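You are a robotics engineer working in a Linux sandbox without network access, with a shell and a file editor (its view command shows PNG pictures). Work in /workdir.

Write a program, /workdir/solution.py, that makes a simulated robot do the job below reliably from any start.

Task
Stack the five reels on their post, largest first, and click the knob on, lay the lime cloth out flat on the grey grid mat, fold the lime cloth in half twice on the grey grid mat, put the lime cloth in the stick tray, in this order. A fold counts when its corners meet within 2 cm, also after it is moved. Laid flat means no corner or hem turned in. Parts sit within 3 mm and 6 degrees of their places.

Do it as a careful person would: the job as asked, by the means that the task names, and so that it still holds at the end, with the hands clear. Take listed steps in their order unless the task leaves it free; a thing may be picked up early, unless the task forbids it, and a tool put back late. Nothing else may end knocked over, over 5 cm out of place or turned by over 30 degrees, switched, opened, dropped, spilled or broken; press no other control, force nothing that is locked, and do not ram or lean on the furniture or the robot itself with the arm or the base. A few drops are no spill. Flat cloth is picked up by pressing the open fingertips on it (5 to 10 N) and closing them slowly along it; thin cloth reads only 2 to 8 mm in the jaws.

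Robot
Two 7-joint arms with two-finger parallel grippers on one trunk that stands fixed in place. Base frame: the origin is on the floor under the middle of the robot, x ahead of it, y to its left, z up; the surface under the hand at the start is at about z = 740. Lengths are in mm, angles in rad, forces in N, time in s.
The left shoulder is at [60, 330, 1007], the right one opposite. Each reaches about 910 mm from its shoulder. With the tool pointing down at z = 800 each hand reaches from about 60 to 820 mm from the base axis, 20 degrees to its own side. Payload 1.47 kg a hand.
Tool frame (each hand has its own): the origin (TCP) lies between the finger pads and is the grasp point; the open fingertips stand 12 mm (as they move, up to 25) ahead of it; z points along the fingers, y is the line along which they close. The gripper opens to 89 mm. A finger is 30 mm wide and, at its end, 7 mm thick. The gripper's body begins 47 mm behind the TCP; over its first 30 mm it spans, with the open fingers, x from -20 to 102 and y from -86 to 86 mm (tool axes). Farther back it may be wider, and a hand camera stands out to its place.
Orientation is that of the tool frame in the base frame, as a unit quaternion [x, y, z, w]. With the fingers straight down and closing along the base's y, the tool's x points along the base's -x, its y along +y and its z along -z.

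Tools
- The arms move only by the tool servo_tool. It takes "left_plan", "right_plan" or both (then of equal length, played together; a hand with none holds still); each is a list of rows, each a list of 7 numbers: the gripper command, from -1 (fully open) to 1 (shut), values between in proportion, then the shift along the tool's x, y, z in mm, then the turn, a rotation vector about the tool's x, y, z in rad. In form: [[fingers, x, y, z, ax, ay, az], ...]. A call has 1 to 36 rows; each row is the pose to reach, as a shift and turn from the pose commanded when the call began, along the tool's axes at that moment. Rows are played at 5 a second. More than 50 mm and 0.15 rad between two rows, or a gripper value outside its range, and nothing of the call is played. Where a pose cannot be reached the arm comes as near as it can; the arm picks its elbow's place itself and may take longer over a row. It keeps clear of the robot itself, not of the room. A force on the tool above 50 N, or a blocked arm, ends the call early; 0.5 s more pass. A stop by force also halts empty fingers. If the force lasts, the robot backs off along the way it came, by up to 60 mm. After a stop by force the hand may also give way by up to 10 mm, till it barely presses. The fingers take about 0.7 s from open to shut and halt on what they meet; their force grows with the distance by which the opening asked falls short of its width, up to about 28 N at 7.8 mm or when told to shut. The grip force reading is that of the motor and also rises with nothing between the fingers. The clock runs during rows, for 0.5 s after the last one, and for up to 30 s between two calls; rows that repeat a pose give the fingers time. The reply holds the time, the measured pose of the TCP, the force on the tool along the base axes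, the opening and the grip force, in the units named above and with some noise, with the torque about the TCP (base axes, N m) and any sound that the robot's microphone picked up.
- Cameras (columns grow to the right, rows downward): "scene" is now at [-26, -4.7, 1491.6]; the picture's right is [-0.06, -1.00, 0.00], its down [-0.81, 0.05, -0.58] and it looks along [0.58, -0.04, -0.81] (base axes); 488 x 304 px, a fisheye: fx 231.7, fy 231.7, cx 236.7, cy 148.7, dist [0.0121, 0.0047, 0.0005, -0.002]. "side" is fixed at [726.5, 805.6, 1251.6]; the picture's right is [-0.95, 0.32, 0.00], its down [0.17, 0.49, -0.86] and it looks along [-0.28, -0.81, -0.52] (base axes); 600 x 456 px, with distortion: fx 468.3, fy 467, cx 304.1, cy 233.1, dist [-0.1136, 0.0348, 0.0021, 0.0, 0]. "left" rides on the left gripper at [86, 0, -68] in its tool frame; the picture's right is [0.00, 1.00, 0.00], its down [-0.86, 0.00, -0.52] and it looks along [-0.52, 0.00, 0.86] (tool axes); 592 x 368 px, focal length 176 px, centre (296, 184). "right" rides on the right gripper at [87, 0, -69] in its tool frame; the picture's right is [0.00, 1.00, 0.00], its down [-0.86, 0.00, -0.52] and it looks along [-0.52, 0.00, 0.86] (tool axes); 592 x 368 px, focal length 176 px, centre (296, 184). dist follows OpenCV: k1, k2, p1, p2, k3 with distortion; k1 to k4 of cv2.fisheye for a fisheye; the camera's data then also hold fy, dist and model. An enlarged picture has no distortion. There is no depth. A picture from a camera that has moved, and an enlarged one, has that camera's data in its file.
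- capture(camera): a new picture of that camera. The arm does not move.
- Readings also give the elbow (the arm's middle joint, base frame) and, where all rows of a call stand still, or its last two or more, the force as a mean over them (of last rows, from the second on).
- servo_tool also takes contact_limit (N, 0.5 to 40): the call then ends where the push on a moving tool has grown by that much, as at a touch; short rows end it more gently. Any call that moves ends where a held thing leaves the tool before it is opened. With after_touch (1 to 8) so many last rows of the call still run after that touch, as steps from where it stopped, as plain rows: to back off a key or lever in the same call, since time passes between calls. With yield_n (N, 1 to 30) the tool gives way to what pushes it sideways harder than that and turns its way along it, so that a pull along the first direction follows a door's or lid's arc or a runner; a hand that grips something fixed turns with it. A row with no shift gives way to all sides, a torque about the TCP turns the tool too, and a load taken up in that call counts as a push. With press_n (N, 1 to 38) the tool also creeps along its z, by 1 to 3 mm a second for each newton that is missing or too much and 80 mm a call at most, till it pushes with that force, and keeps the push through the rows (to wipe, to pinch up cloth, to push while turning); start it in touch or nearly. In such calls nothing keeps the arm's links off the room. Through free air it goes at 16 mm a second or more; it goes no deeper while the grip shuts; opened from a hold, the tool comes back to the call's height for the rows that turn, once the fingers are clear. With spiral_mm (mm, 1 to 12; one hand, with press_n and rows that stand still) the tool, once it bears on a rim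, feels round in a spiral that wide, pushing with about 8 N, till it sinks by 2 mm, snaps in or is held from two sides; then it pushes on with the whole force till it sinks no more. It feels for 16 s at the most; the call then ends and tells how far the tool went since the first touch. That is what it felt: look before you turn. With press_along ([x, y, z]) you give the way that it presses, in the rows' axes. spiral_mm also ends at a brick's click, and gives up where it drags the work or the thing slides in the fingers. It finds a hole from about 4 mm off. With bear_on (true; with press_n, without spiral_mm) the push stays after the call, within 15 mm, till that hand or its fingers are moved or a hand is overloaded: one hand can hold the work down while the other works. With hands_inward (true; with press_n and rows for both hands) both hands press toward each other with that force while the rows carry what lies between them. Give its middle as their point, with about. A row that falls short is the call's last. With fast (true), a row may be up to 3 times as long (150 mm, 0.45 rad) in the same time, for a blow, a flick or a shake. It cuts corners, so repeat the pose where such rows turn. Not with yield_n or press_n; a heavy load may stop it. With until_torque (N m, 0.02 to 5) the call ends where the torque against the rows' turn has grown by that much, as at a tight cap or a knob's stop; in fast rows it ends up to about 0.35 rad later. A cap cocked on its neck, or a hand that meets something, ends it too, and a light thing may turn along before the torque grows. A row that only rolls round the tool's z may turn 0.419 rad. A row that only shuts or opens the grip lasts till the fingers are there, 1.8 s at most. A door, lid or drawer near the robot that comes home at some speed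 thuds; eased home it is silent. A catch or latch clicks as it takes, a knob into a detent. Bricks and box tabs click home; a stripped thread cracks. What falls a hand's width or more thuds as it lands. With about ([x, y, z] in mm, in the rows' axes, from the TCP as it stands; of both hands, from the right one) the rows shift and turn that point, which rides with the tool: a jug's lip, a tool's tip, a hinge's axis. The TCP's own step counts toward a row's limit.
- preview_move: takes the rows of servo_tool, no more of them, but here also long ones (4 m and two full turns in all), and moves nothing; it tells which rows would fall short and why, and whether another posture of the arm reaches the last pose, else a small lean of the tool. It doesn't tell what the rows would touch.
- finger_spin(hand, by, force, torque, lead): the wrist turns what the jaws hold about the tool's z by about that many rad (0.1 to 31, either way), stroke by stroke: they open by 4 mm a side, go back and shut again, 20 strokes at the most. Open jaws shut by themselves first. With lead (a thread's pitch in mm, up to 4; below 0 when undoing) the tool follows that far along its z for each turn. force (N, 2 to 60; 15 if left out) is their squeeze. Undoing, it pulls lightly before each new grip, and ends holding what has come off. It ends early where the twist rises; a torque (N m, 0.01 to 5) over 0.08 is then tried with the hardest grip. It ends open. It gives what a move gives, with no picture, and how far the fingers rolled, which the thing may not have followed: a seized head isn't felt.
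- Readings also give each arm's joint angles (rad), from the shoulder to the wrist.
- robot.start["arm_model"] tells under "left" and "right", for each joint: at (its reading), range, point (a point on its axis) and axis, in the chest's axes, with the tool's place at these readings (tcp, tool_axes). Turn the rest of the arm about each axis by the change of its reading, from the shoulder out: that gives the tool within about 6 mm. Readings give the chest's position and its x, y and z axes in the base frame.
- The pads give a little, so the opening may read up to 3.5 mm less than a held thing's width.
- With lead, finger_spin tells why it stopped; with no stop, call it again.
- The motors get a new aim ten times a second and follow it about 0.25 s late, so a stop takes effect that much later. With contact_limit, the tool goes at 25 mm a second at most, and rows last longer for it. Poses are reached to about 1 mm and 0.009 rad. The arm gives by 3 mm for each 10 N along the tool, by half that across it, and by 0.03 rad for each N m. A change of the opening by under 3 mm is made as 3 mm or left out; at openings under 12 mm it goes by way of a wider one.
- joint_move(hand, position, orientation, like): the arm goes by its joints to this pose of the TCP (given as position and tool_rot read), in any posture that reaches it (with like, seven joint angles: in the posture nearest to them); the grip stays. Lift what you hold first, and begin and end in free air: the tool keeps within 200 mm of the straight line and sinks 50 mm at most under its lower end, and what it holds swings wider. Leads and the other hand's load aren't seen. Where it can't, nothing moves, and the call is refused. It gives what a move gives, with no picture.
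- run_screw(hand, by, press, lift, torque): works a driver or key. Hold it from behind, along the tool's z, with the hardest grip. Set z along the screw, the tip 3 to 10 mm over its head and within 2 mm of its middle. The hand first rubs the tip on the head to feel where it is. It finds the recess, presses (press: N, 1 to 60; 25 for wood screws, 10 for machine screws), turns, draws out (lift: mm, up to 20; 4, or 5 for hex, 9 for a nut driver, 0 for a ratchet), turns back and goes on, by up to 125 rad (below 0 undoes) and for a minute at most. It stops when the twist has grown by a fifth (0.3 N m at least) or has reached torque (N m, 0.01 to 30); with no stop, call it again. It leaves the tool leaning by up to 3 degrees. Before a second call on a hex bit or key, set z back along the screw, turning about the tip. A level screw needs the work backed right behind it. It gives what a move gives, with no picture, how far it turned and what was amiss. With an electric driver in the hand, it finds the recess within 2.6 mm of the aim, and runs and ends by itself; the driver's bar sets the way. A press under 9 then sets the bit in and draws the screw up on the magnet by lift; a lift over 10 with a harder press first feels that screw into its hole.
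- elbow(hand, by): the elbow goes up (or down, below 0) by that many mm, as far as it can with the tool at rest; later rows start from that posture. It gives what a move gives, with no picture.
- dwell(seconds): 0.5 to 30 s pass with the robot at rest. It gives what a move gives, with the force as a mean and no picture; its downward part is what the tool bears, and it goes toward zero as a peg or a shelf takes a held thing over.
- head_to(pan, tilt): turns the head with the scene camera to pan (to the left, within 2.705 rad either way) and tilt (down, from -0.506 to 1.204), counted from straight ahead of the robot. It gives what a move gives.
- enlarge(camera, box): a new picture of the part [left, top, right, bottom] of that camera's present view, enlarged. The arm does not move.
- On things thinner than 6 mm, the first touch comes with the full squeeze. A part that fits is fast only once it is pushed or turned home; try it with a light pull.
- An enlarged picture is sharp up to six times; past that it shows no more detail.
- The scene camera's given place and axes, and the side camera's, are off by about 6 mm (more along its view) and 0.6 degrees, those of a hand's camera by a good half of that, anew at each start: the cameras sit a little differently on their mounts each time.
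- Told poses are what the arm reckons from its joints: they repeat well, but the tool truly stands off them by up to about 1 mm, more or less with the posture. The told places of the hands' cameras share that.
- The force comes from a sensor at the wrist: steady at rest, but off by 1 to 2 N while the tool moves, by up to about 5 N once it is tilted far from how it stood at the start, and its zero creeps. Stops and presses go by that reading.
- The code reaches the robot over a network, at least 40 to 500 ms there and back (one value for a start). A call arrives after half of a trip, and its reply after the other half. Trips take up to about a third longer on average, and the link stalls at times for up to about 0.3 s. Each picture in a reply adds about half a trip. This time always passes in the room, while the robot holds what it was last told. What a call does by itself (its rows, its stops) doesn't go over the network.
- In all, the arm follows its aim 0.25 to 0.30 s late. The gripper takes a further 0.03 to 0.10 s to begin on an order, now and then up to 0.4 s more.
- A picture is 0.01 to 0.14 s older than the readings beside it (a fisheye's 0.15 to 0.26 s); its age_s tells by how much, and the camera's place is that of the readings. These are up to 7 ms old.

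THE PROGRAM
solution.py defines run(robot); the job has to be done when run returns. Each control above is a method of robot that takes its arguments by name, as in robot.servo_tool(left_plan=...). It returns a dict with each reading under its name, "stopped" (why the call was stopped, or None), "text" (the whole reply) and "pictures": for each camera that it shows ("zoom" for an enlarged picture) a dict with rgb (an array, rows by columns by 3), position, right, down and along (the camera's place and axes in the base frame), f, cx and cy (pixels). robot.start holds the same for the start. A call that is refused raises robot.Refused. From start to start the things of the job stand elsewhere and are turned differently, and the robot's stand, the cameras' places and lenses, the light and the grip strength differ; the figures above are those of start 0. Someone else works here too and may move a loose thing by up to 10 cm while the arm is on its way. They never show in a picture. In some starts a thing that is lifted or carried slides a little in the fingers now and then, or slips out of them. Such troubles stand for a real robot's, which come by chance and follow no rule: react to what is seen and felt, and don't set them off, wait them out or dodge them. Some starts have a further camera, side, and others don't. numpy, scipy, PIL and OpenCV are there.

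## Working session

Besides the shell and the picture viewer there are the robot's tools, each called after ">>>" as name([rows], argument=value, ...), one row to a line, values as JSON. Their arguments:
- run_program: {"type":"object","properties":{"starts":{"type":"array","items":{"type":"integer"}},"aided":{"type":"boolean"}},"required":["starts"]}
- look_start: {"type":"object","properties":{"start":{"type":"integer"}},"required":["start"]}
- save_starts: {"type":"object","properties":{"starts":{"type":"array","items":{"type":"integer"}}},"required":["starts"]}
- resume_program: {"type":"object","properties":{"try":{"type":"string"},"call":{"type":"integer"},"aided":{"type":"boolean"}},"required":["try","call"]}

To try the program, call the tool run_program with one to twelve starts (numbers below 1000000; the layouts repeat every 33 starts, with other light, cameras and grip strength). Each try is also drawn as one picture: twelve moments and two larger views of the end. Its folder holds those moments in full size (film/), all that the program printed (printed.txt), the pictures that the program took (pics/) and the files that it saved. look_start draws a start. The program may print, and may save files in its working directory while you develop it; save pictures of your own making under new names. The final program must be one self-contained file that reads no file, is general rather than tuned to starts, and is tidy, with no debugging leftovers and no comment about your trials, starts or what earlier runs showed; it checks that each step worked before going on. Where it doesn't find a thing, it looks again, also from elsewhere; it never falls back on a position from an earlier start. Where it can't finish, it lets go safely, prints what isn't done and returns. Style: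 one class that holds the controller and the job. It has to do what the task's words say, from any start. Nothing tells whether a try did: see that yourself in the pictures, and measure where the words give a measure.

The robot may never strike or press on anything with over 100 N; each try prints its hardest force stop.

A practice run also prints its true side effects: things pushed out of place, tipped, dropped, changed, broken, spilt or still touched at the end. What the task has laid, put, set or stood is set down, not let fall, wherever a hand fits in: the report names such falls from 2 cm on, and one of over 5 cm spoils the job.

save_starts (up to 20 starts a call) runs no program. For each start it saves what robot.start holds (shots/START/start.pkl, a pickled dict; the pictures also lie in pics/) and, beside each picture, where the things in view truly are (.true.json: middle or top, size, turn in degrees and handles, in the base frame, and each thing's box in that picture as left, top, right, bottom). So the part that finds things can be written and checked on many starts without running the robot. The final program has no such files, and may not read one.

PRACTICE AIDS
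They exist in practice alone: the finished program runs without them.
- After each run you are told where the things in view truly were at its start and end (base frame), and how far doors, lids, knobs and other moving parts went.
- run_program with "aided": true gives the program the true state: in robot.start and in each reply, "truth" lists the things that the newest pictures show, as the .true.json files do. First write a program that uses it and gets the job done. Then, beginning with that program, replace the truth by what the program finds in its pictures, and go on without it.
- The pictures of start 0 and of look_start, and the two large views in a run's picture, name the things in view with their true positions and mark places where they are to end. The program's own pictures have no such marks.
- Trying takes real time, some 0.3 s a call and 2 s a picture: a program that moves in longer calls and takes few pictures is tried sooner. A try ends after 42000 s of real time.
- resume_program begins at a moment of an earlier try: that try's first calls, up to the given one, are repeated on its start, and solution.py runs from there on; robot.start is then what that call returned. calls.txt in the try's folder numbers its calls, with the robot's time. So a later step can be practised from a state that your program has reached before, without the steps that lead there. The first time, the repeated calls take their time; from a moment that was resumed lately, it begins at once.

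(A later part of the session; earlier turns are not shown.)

View /workdir/pics/m.png

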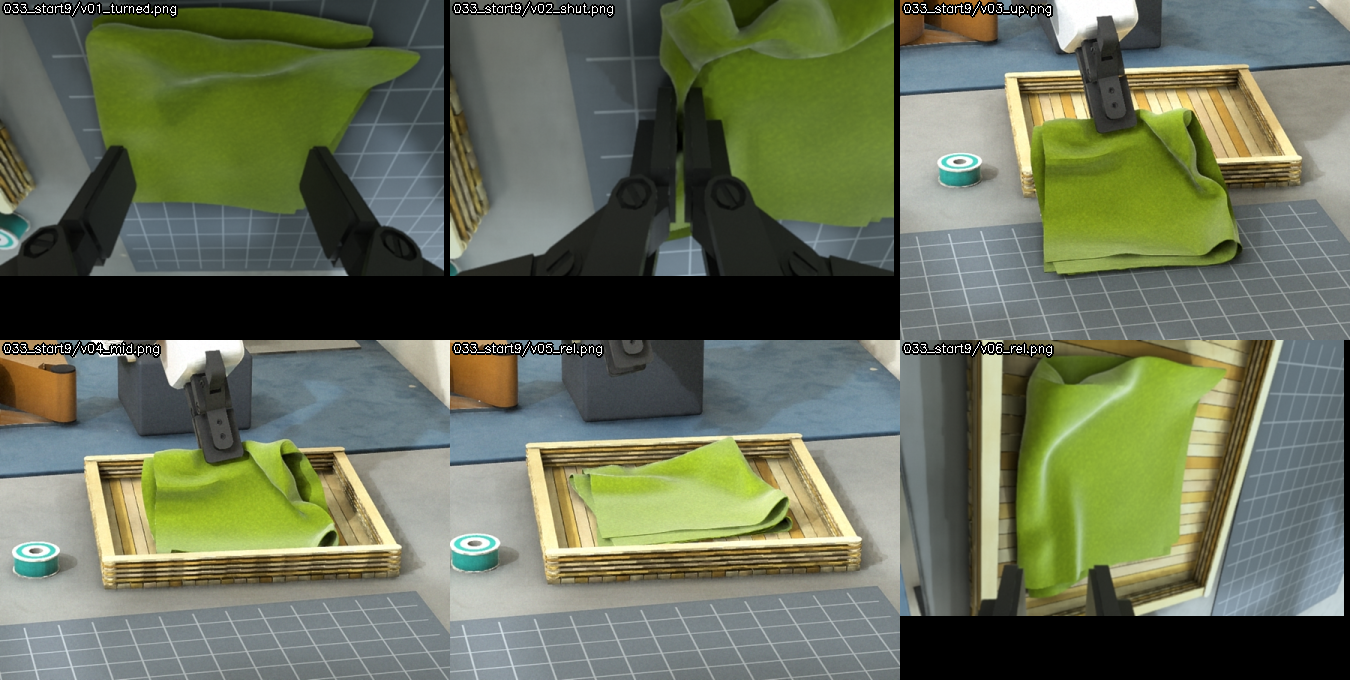

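```bash
cd /workdir
cat > dev/core.py <<'EOF'
"""Stack the reels, click the knob on, fold the lime cloth twice and put it in the tray."""
import cv2
import numpy as np
from scipy import ndimage
from scipy.optimize import least_squares
from scipy.spatial.transform import Rotation

HANDS = ('left', 'right')
SHOULDER = {'left': np.array([60., 330., 1007.]), 'right': np.array([60., -330., 1007.])}
X, Y, Z = np.eye(3)
TABLE = 740.
MAT = TABLE + 2
MAT_SIDE, TRAY_SIDE, CLOTH_SIDE = 372., 230., 302.
REEL_HEIGHT, KNOB_HEIGHT, KNOB_RADIUS = 16., 20., 12.
BASE_RADIUS, BASE_TOP, ROD_TOP = 40., TABLE + 14, TABLE + 108
TRAVEL = ROD_TOP + 70
OPEN = 89.
WRIST, ARM_REACH = 247., 638.
rad = np.radians


class Failed(Exception):
    """A step could not be done."""


def vec(*values):
    return np.array(values, float)


def at(point, z):
    return vec(point[0], point[1], z)


def norm(v):
    return float(np.linalg.norm(v))


def unit(v):
    return v / np.linalg.norm(v)


def heading(v):
    return float(np.arctan2(v[1], v[0]))


def along(angle):
    return vec(np.cos(angle), np.sin(angle), 0)


def wrap(angle):
    return (angle + np.pi) % (2 * np.pi) - np.pi


def turn(axis, angle):
    return cv2.Rodrigues(np.asarray(axis, float) * float(angle))[0]


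def frame(azimuth, tilt=0.):
    """Tool axes with the camera toward the azimuth and the fingers tilted that way from straight down."""
    c, s, ct, st = np.cos(azimuth), np.sin(azimuth), np.cos(tilt), np.sin(tilt)
    return np.array([[ct * c, s, st * c], [ct * s, -c, st * s], [st, 0, -ct]])


def finger_length(width):
    """How far the fingertips stand ahead of the TCP at this opening."""
    return float(np.sqrt(55 ** 2 - (width / 2 - 9.035) ** 2) - 30.04)


def stretch(hand, tcp, axes):
    """Distance that the arm has to span for this pose."""
    wrist = tcp - WRIST * axes[:, 2] - SHOULDER[hand]
    ahead = wrist @ axes[:, 2]
    return float(np.hypot(ahead, norm(wrist - ahead * axes[:, 2]) - 76))


def hand_spheres(width):
    """The gripper, its camera and the wrist as spheres (x, y, z, radius) in the tool frame."""
    tip, half = finger_length(width), width / 2
    spheres = [(86, 0, -68, 20), (65, 0, -100, 10), (-35, 0, -100, 22)]
    spheres += [(0, 0, z, 50) for z in (-125, -165, -205, -245)]
    for side in (-1, 1):
        spheres += [(x, side * (half + 4), tip - 4, 5) for x in (-11, 0, 11)]
        spheres += [(x, side * (half + 7), tip - back, 8) for x in (-8, 8) for back in (16, 30, 44)]
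        spheres += [(0, side * (half + 24), -45, 18), (0, side * 12, -70, 22), (0, side * 32, -85, 26)]
    return np.array(spheres, float)


def forward_kinematics(model, joints):
    """Tool pose, joint axes and points on them, in the chest's frame."""
    rotation, shift, axes, points = np.eye(3), np.zeros(3), [], []
    for axis, point, change in zip(np.array(model['axis']), np.array(model['point']), joints - model['at']):
        axes.append(rotation @ axis)
        points.append(rotation @ point + shift)
        step = turn(unit(axis), change)
        shift = rotation @ (point - step @ point) + shift
        rotation = rotation @ step
    return rotation @ model['tcp'] + shift, rotation @ np.array(model['tool_axes']).T, np.array(axes), np.array(points)


def project(picture, points):
    """Pixel columns and rows of base-frame points."""
    local = (np.asarray(points, float) - picture['position']) @ picture['axes']
    x, y, z = local[..., 0], local[..., 1], local[..., 2]
    if picture.get('model') == 'fisheye':
        radius = np.hypot(x, y) + 1e-9
        angle = np.arctan2(radius, z)
        scale = angle * np.polyval([*picture['dist'][::-1], 1], angle ** 2) / radius
    else:
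        scale = 1 / np.maximum(z, 1e-3)
    return picture['cx'] + picture['f'] * x * scale, picture['cy'] + picture['f'] * y * scale


def onto_plane(origin, points, z):
    """Where the rays from the origin through the points meet the height z."""
    rays = np.asarray(points, float) - origin
    return origin + rays * ((z - origin[2]) / rays[..., 2])[..., None]


def sample(picture, points):
    """Colours at a two-dimensional array of base-frame points; NaN outside the picture."""
    u, v = project(picture, points)
    return cv2.remap(picture['rgb'].astype(np.float32), u.astype(np.float32), v.astype(np.float32),
                     cv2.INTER_LINEAR, borderValue=(np.nan,) * 3)

EOF
cat > dev/ctl.py <<'EOF'

class Job:
    def __init__(self, robot):
        self.robot = robot
        self.state = robot.start
        self.model = robot.start['arm_model']
        self.chest = np.array(robot.start['chest position'])
        self.opening = {hand: OPEN for hand in HANDS}
        self.mount = {hand: np.zeros(6) for hand in HANDS}
        self.parked = set()
        self.post = self.mat = self.tray = None
        self.parts = []
        self.clutter = []
        self.stacked = 0

    # ---- arms

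    def call(self, name, **arguments):
        reply = getattr(self.robot, name)(**arguments)
        if 'left_position' in reply:
            self.state = reply
        return reply

    def tcp(self, hand):
        return np.array(self.state[hand + '_position'], float)

    def axes(self, hand):
        return Rotation.from_quat(self.state[hand + '_tool_rot']).as_matrix()

    def width(self, hand):
        return self.state[hand + '_grip_width']

    def tip(self, hand):
        return self.tcp(hand) + self.axes(hand)[:, 2] * finger_length(self.opening[hand])

    def play(self, paths, **options):
        """Plays equally long lists of (TCP, axes, opening); returns why it was stopped, if it was."""
        self.parked -= set(paths)
        for first in range(0, len(next(iter(paths.values()))), 36):
            plans = {}
            for hand, path in paths.items():
                origin, axes, rows = self.tcp(hand), self.axes(hand), path[first:first + 36]
                plans[hand + '_plan'] = [
                    [float(np.clip(1 - 2 * width / OPEN, -1, 1)), *((point - origin) @ axes).tolist(),
                     *Rotation.from_matrix(axes.T @ goal).as_rotvec().tolist()] for point, goal, width in rows]
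                self.opening[hand] = rows[-1][2]
            stopped = self.call('servo_tool', **plans, **options)['stopped']
            if stopped:
                return stopped
        return None

    def move(self, routes, step=30., **options):
        """Leads the fingertips of one or both hands along lists of (point, axes)."""
        now = {hand: (self.tip(hand), self.axes(hand)) for hand in routes}
        paths = {hand: [] for hand in routes}
        for goals in zip(*routes.values()):
            goals = dict(zip(routes, goals))
            turns = {hand: Rotation.from_matrix(now[hand][1].T @ goals[hand][1]).as_rotvec() for hand in routes}
            count = 1 + int(max(max(norm(goals[h][0] - now[h][0]) / step, norm(turns[h]) / .11) for h in routes))
            for hand, path in paths.items():
                width = self.opening[hand]
                for share in np.arange(1, count + 1) / count:
                    axes = now[hand][1] @ turn(turns[hand], share)
                    point = now[hand][0] + (goals[hand][0] - now[hand][0]) * share
                    path.append((point - axes[:, 2] * finger_length(width), axes, width))
            now = goals
        return self.play(paths, **options)

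    def go(self, hand, point, axes=None, step=30., **options):
        return self.move({hand: [(point, self.axes(hand) if axes is None else axes)]}, step, **options)

    def grip(self, widths, rows=1, **options):
        """Sets the openings with the arms standing still."""
        return self.play({hand: [(self.tcp(hand), self.axes(hand), width)] * rows
                          for hand, width in widths.items()}, **options)

    def posture(self, hand, point, axes):
        """Joint angles with the elbow up that put the fingertips at the point, or None."""
        tcp = point - axes[:, 2] * finger_length(self.opening[hand])
        if stretch(hand, tcp, axes) > ARM_REACH:
            return None
        model, side = self.model[hand], 1 if hand == 'right' else -1
        outward = heading(tcp - WRIST * axes[:, 2] - SHOULDER[hand])
        roll = wrap(outward - np.arctan2(axes[0, 1], -axes[1, 1]))
        joints = vec(side * outward, .4, 0, 1.8, 0, .9, side * roll)
        low, high = np.array(model['range']).T + [[.08], [-.08]]
        low[3] = .45
        for _ in range(40):
            place, rotation, joint_axes, points = forward_kinematics(model, joints)
            error = np.r_[(tcp - self.chest - place) / 300, Rotation.from_matrix(axes @ rotation.T).as_rotvec()]
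            if norm(error) < 2e-3:
                return joints
            jacobian = np.vstack([np.cross(joint_axes, place - points).T / 300, joint_axes.T])
            jacobian[:, 2] = 0
            change = jacobian.T @ np.linalg.solve(jacobian @ jacobian.T + 1e-3 * np.eye(6), error)
            joints = np.clip(joints + change * min(1, .4 / np.abs(change).max()), low, high)
        return None

    def within_reach(self, hand, point, axes):
        """The point, drawn toward the shoulder as far as the arm's length asks for."""
        inward = unit(at(SHOULDER[hand] - point, 0))
        while stretch(hand, point - axes[:, 2] * finger_length(self.opening[hand]), axes) > ARM_REACH - 4:
            point = point + 3 * inward
        return point

    def rise(self, *hands):
        """Lifts the hands to where they pass over everything."""
        routes = {}
        for hand in hands:
            tip, axes = self.tip(hand), self.axes(hand)
            if tip[2] < TRAVEL - 15:
                routes[hand] = [(self.within_reach(hand, at(tip, z), axes), axes)
                                for z in (min(tip[2] + 45, TRAVEL), TRAVEL)]
        if routes:
            self.move(routes)

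    def swing(self, hand, point, axes):
        """Goes over everything to the point, or to above it, and arrives in a known posture."""
        self.rise(hand)
        point = self.within_reach(hand, at(point, max(point[2], TRAVEL)), axes)
        joints = self.posture(hand, point, axes)
        if joints is None:
            raise Failed('the %s arm has no posture for a pose' % hand)
        tcp = point - axes[:, 2] * finger_length(self.opening[hand])
        self.parked.discard(hand)
        self.call('joint_move', hand=hand, position=tcp.tolist(),
                  orientation=Rotation.from_matrix(axes).as_quat().tolist(), like=joints.tolist())

    def fly(self, hand, point, axes):
        self.swing(hand, point, axes)
        if point[2] < TRAVEL:
            self.go(hand, self.within_reach(hand, point, axes), axes)

    def park(self, *hands):
        """Takes the hands to the sides, out of each other's way and out of the head's view."""
        self.rise(*hands)
        for hand in set(hands) - self.parked:
            outward = rad(65 if hand == 'left' else -65)
            self.swing(hand, at(SHOULDER[hand] + 330 * along(outward), 1040), frame(outward))
            self.parked.add(hand)

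    def use(self, hand):
        self.park(*(other for other in HANDS if other != hand))

    def obstacles(self, skip=None):
        """Everything that stands on the table as upright cylinders (x, y, radius, top)."""
        cylinders = [(*part['place'][:2], part['radius'], TABLE + part['height'])
                     for part in self.parts if part is not skip]
        if skip is not self.post:
            cylinders += [(*self.post[:2], BASE_RADIUS, BASE_TOP), (*self.post[:2], KNOB_RADIUS, ROD_TOP + 12),
                          (*self.post[:2], 29, BASE_TOP + self.stacked * REEL_HEIGHT)]
        centre, yaw = self.tray
        for side in yaw + np.arange(4) * np.pi / 2:
            for offset in np.linspace(-110, 110, 19):
                cylinders.append((*(centre + 110 * along(side) + offset * along(side + np.pi / 2))[:2], 7, TABLE + 24))
        return np.array(cylinders + self.clutter)

    def clearance(self, point, axes, width, cylinders):
        """Least distance from the hand, with its fingertips at the point, to the cylinders and the wall."""
        spheres = hand_spheres(width)
        centres = point + (spheres[:, :3] - Z * finger_length(width)) @ axes.T
        beside = np.linalg.norm(centres[:, None, :2] - cylinders[:, :2], axis=2) - cylinders[:, 2]
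        above = centres[:, None, 2] - cylinders[:, 3]
        gaps = np.hypot(np.maximum(beside, 0), np.maximum(above, 0)) - spheres[:, 3:]
        return min(gaps.min(), (self.mat[0] + 305 - centres[:, 0] - spheres[:, 3]).min())

    # ---- cameras

    def corrected(self, camera, picture):
        """The picture with its axes as a matrix and, for a hand's camera, with the calibrated mount."""
        picture = dict(picture, position=np.array(picture['position'], float),
                       axes=np.array([picture['right'], picture['down'], picture['along']], float).T)
        if camera in HANDS:
            tool, mount = self.axes(camera), self.mount[camera]
            picture['position'] += tool @ mount[:3]
            picture['axes'] = turn(tool @ mount[3:], 1) @ picture['axes']
        return picture

    def look(self, camera, point, radius):
        """An enlarged picture of the disc with this radius round the point."""
        if camera == 'scene':
            view = self.head_view
        else:
            view, tool = dict(self.hand_view[camera]), self.axes(camera)
            view.update(position=self.tcp(camera) + tool @ view['position'], axes=tool @ view['axes'])
        u, v = project(view, [point + radius * along(angle) for angle in np.arange(12) * np.pi / 6])
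        rows, columns = view['rgb'].shape[:2]
        box = np.clip([u.min(), v.min(), u.max(), v.max()], 0, [columns - 12, rows - 12, columns, rows])
        box[2:] = np.maximum(box[2:], box[:2] + 12)
        reply = self.call('enlarge', camera=camera, box=[int(round(edge)) for edge in box])
        return self.corrected(camera, reply['pictures']['zoom'])

    def note_hand_cameras(self):
        """Keeps where each hand's camera is told to sit in its tool frame."""
        self.hand_view = {}
        for hand in HANDS:
            view, tool = self.corrected(hand, self.call('capture', camera=hand)['pictures'][hand]), self.axes(hand)
            self.hand_view[hand] = dict(view, position=(view['position'] - self.tcp(hand)) @ tool,
                                        axes=tool.T @ view['axes'])

    def turn_head(self, pan, tilt):
        self.call('head_to', pan=pan, tilt=tilt)
        self.call('dwell', seconds=.5)
        self.head_view = self.corrected('scene', self.call('capture', camera='scene')['pictures']['scene'])

EOF
cat > dev/e21.py <<'EOF'
import pickle, time
np.set_printoptions(precision=1, suppress=True, linewidth=200)
class Dev(Job):
    T = {}; shots = []
    def call(self, name, **k):
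        r = super().call(name, **k)
        for t in r.get('truth', []): self.T[t['name'] + ('_top' if 'top' in t else '')] = t
        if r.get('stopped'): print('  stop:', name, r['stopped'][:80])
        if 'out of reach' in r['text']: print('  SHORT', name)
        return r
    def keep(self, tag, cam, pic):
        self.shots.append(dict(tag=tag, cam=cam, pic=pic, T=dict(self.T), tcp=self.tcp(cam) if cam in HANDS else None, tool=self.axes(cam) if cam in HANDS else None))
    def plan_grasp(self, part):
        cyl = self.obstacles(part); best = []
        for hand in HANDS:
            for tilt in rad([30, 38, 46]):
                for az in rad(np.arange(-180, 180, 15)):
                    R = frame(az, tilt); tip = self.grasp_tip(part['place'], az, tilt)
                    s = stretch(hand, tip - R[:, 2] * 22, R)
                    if s > ARM_REACH - 3: continue
                    c = min(self.clearance(tip + Z * dz, R, 2 * part['radius'] + 16, cyl) for dz in (0, 50))
                    off = abs(wrap(az - heading(tip - SHOULDER[hand])))
                    best.append((min(c, 12) * 3 - off * 6 - (tilt - rad(30)) * 30 - max(s - 520, 0) * .04, hand, az, tilt, c))
        for _, hand, az, tilt, c in sorted(best, reverse=True):
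            if self.posture(hand, self.grasp_tip(part['place'], az, tilt), frame(az, tilt)) is not None: return hand, az, tilt, c
    def grasp_tip(self, place, az, tilt):
        return at(place, TABLE + 3.5) - along(az) * 7 + frame(az, tilt)[:, 0] * 15
    def plan_place(self, hand, tilt):
        out = heading(self.post - SHOULDER[hand]); cyl = self.obstacles(self.post)
        for d in rad([0, 20, -20, 40, -40, 60, -60, 80, -80, 100, -100]):
            R = frame(out + d, tilt)
            if all(self.posture(hand, at(self.post, z) - along(out + d) * back, R) is not None for z, back in ((765, 0), (TRAVEL, 60))) and self.clearance(at(self.post, 765), R, 70, cyl) > 5: return out + d
def run(robot):
    j = Dev(robot); t0 = time.time()
    for t in robot.start['truth']: j.T[t['name'] + ('_top' if 'top' in t else '')] = t
    j.note_hand_cameras(); j.park(*HANDS); j.turn_head(-.15, .9)
    j.keep('head', 'scene', j.head_view)
    for x in (420, 790):
        for y in (-520, -130, 260): j.keep('survey', 'scene', j.look('scene', vec(x, y, 750), 260))
    T = j.T
    j.post = vec(*T['ribbon post']['centre']); j.mat = vec(*T['grey grid mat_top']['top']); j.tray = (vec(*T['stick tray']['centre']), rad(T['stick tray']['yaw']))
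    names = [c + ' satin reel' for c in ('purple', 'orange', 'red', 'teal', 'pink')] + ['post knob']
    j.parts = [dict(name=n, place=vec(*T[n]['centre']), radius=T[n]['size'][0] / 2, height=T[n]['size'][2]) for n in names]
    for hand in HANDS:
        j.use(hand); out = heading(j.post - SHOULDER[hand]); j.grip({hand: 0})
        first = True
        for z, d, dx in ((880, -80, 0), (880, 0, 0), (880, 80, 0), (990, 80, 0), (990, -80, 0), (900, 0, -90)):
            R = frame(out + rad(d)); p = j.within_reach(hand, at(j.post, z) + along(out) * dx, R)
            j.fly(hand, p, R) if first else j.go(hand, p, R)
            first = False
            j.keep('cal', hand, j.look(hand, at(j.post, BASE_TOP), 65))
    print('cal done', round(time.time() - t0), j.state['clock'])
    for part in list(j.parts):
        hand, az, tilt, c = j.plan_grasp(part); R = frame(az, tilt); top = TABLE + part['height']; knob = part['height'] == 20
        j.use(hand); j.grip({hand: 2 * part['radius'] + 16})
        j.fly(hand, j.grasp_tip(part['place'], az, tilt) + Z * 50, R)
        j.keep('part ' + part['name'], hand, j.look(hand, at(part['place'], top), 55))
        moved = vec(*T[part['name']]['centre']) - part['place']
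        if norm(moved) > 3: print('MOVED', moved); part['place'] += moved; j.go(hand, j.grasp_tip(part['place'], az, tilt) + Z * 50, R)
        j.go(hand, j.grasp_tip(part['place'], az, tilt), R, step=15, contact_limit=6)
        j.grip({hand: 0}); w = j.width(hand)
        held = (at(part['place'], top) - j.tcp(hand)) @ j.axes(hand)
        j.parts.remove(part)
        pa = j.plan_place(hand, tilt); R = frame(pa, tilt)
        def tip_for(p): return p - R @ held + R[:, 2] * finger_length(0)
        j.fly(hand, tip_for(at(j.post, ROD_TOP + part['height'] + 25)) - along(pa) * 60, R)
        j.keep('held ' + part['name'], hand, j.look(hand, j.tcp(hand) + j.axes(hand) @ held, 40))
        e = vec(*T[part['name']]['centre']) + Z * part['height'] / 2 - j.tcp(hand) - j.axes(hand) @ held
        j.keep('post', hand, j.look(hand, at(j.post, BASE_TOP), 65))
        j.post = vec(*T['ribbon post']['centre'])
        j.move({hand: [(tip_for(at(j.post, ROD_TOP + part['height'] + 15)), R), (tip_for(at(j.post, ROD_TOP + part['height'] + 5)), R)]})
        seat = BASE_TOP + j.stacked * REEL_HEIGHT + part['height']
        j.go(hand, tip_for(at(j.post, seat - 3)), R, step=5, contact_limit=6)
        z = (j.tcp(hand) + j.axes(hand) @ held)[2]
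        print(part['name'][:6], hand, np.degrees([az, tilt, pa]), 'clear %.0f' % c, 'w', w, j.width(hand), 'err', e, 'top-seat %.1f' % (z - seat), j.state[hand + '_ft_force'], np.array(j.state[hand + '_joint angles']))
        if knob:
            for f in (15, 25):
                j.grip({hand: 0}, 8, press_n=f, press_along=(-Z @ j.axes(hand)).tolist())
                print(f, (j.tcp(hand) + j.axes(hand) @ held)[2], j.width(hand), [l for l in j.state['text'].split('\n') if 'sound' in l or 'click' in l], [k for k in j.state if not k.startswith(('left', 'right'))])
        j.grip({hand: 2 * part['radius'] + 16})
        j.go(hand, j.tip(hand) - along(pa) * 30 + Z * 12); j.rise(hand); j.stacked += 1
    j.park(*HANDS)
    j.keep('done', 'scene', j.look('scene', at(j.post, 800), 110))
    print([(T[n]['centre'], T[n]['tilt']) for n in names], round(time.time() - t0))
    pickle.dump(j.shots, open('shots.pkl', 'wb'))
EOF
cat dev/core.py dev/ctl.py dev/e21.py > solution.py; python3 -c "
import pickle; s=pickle.load(open('shots/0/start.pkl','rb')); print([k for k in s if not k.startswith(('left','right'))]); print(s['arm_model']['left']['range']); print({k:type(v) for k,v in s['pictures']['scene'].items()})"
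```

```text
['stopped', 'text', 'clock', 'chest position', 'chest axes', 'head pan, tilt', 'pictures', 'arm_model']
[[-3.05433, 3.05433], [-2.02458, 2.05949], [-3.05433, 3.05433], [-0.05236, 3.15905], [-3.05433, 3.05433], [-1.65806, 3.10669], [-3.05433, 3.05433]]
{'position': <class 'numpy.ndarray'>, 'right': <class 'numpy.ndarray'>, 'down': <class 'numpy.ndarray'>, 'along': <class 'numpy.ndarray'>, 'f': <class 'float'>, 'cx': <class 'float'>, 'cy': <class 'float'>, 'fy': <class 'float'>, 'dist': <class 'numpy.ndarray'>, 'model': <class 'str'>, 'age_s': <class 'float'>, 'rgb': <class 'numpy.ndarray'>}
```

>>> run_program(starts=[12], aided=true)

```text
start 12: the program ran to its end; ended at 259 s after 147 calls; force stops 0; side effects: none; picture: runs/034_start12/film.png
truly, at the start (base frame, mm): ribbon post middle [369.0, 263.0, 794.0], turned -114.0 degrees; purple satin reel middle [910.0, -260.0, 748.0], turned 47.0 degrees; orange satin reel middle [368.0, 34.0, 748.0], turned 105.0 degrees; red satin reel middle [574.0, -345.0, 748.0], turned 5.0 degrees; teal satin reel middle [465.0, 340.0, 748.0], turned 55.0 degrees; pink satin reel middle [588.0, -447.0, 748.0], turned -36.0 degrees; post knob middle [501.0, -344.0, 750.0], turned 179.0 degrees; lime cloth middle [661.0, -49.0, 742.0], its own corners [[448.0, 12.0, 743.0], [596.0, -252.0, 742.0], [862.0, -109.0, 741.0], [716.0, 154.0, 745.0]], 100% lying open; grey grid mat top [635.0, -55.0, 742.0], turned 90.0 degrees; stick tray top [674.0, 273.0, 744.0], turned -92.0 degrees; stick tray middle [674.0, 273.0, 752.0], turned -92.0 degrees
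truly, at the end (base frame, mm): ribbon post middle [314.0, 259.0, 794.0], turned -112.0 degrees; purple satin reel middle [314.0, 260.0, 764.0], turned 110.0 degrees; orange satin reel middle [314.0, 259.0, 780.0], turned -166.0 degrees; red satin reel middle [314.0, 259.0, 796.0], turned 71.0 degrees; teal satin reel middle [314.0, 259.0, 812.0], turned 99.0 degrees; pink satin reel middle [314.0, 259.0, 828.0], turned 46.0 degrees; post knob middle [314.0, 259.0, 847.0], turned -116.0 degrees; lime cloth middle [661.0, -49.0, 742.0], its own corners [[448.0, 12.0, 743.0], [596.0, -252.0, 742.0], [862.0, -109.0, 741.0], [716.0, 154.0, 745.0]], 100% lying open; grey grid mat top [635.0, -55.0, 742.0], turned 90.0 degrees; stick tray top [674.0, 273.0, 744.0], turned -92.0 degrees; brown shipping carton right bottom flap middle [412.0, 785.0, 745.0], turned to -0.0 degrees (shut 90.0, open 0.0); red tape gun middle [466.0, 594.0, 769.0], turned 10.0 degrees; brown shipping carton back bottom flap middle [408.0, 820.0, 752.0], turned to 0.0 degrees (shut 90.0, open 0.0)
truly, parts that move: brown shipping carton right bottom flap turns from 90 (shut) to 0 (open) degrees: -0 at the start, -0 to -0 on the way, -0 at the end; brown shipping carton back bottom flap turns from 90 (shut) to 0 (open) degrees: 0 at the start, 0 to 0 on the way, 0 at the end
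cal done 57 70.1
  stop: servo_tool stopped in row 21 (right hand): the force on the tool changed by as much as was 
purple right [ 0.  46.  62.5] clear 8 w 57.3 57.3 err [ 0.   0.9 -0. ] top-seat 1.9 [-1.2, -0.2, 0.8] [ 1.3  0.7 -0.1  2.2  0.1 -0.5  0. ]
  stop: servo_tool stopped in row 18 (left hand): the force on the tool changed by as much as was a
orange left [-45.   30.   44.1] clear 109 w 50.6 50.6 err [0.9 0.4 0.6] top-seat 1.6 [-0.4, 0.1, 0.7] [ 0.6 -0.4 -0.1  3.  -1.   0.6  2.2]
  stop: servo_tool stopped in row 14 (right hand): the force on the tool changed by as much as was 
red sa right [ 0.  30.  66.8] clear 44 w 43.5 43.5 err [ 0.3 -0.8 -0.3] top-seat 1.9 [-1.0, -0.1, 0.6] [ 1.1  0.5  0.   2.  -0.   0.1  0. ]
  stop: servo_tool stopped in row 11 (left hand): the force on the tool changed by as much as was a
teal s left [ 0.  30.  44.2] clear 56 w 36.5 36.5 err [-0.2  1.1 -0.4] top-seat 2.3 [-0.6, 0.2, 0.6] [ 0.7 -0.6 -0.1  3.  -0.9  0.8  2. ]
  stop: servo_tool stopped in row 8 (right hand): the force on the tool changed by as much as was a
pink s right [-15.   30.   66.6] clear 73 w 29.4 29.4 err [-0.4 -0.1  0.1] top-seat 1.9 [-0.8, 0.1, 0.9] [ 1.1  0.4  0.   2.  -0.1  0.1  0.1]
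  stop: servo_tool stopped in row 5 (right hand): the force on the tool changed by as much as was a
post k right [ 0.  30.  66.6] clear 384 w 24.0 24.0 err [-0.8  0.8  0.4] top-seat 4.2 [-0.8, 0.1, 0.8] [ 1.1  0.4  0.   2.  -0.   0.2  0. ]
15 855.5538747182927 24.0 [] ['stopped', 'text', 'clock', 'chest position', 'chest axes', 'head pan, tilt', 'heard', 'truth', 'pictures']
25 852.3217196319108 24.0 [] ['stopped', 'text', 'clock', 'chest position', 'chest axes', 'head pan, tilt', 'truth', 'pictures']
[([314.0, 260.0, 764.0], 0), ([314.0, 259.0, 780.0], 0), ([314.0, 259.0, 796.0], 0), ([314.0, 259.0, 812.0], 0), ([314.0, 259.0, 828.0], 0), ([314.0, 259.0, 847.0], 0)] 272
```

```bash
cd /workdir && ls && ls dev runs | head -100
```

```text
dev
devonly.py
mont.py
pics
runs
shots
solution.py
start0
summ.py
dev:
base.py
core.py
ctl.py
e1.py
e10.py
e11.py
e12.py
e13.py
e14.py
e15.py
e16.py
e17.py
e18.py
e19.py
e2.py
e20.py
e21.py
e3.py
e4.py
e5.py
e6.py
e7.py
e8.py
e9.py
rect.py
t.py

runs:
003_start0
004_start0
005_start0
006_start0
007_start0
008_start0
009_start0
010_start0
011_start0
012_start0
013_start0
014_start0
015_start0
016_start0
017_start0
018_start0
019_start0
020_start0
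021_start0
022_start0
023_start0
024_start0
025_start0
026_start0
027_start2
027_start9
028_start9
029_start9
030_start2
031_start9
032_start0
032_start2
032_start4
032_start9
033_start9
034_start12
```

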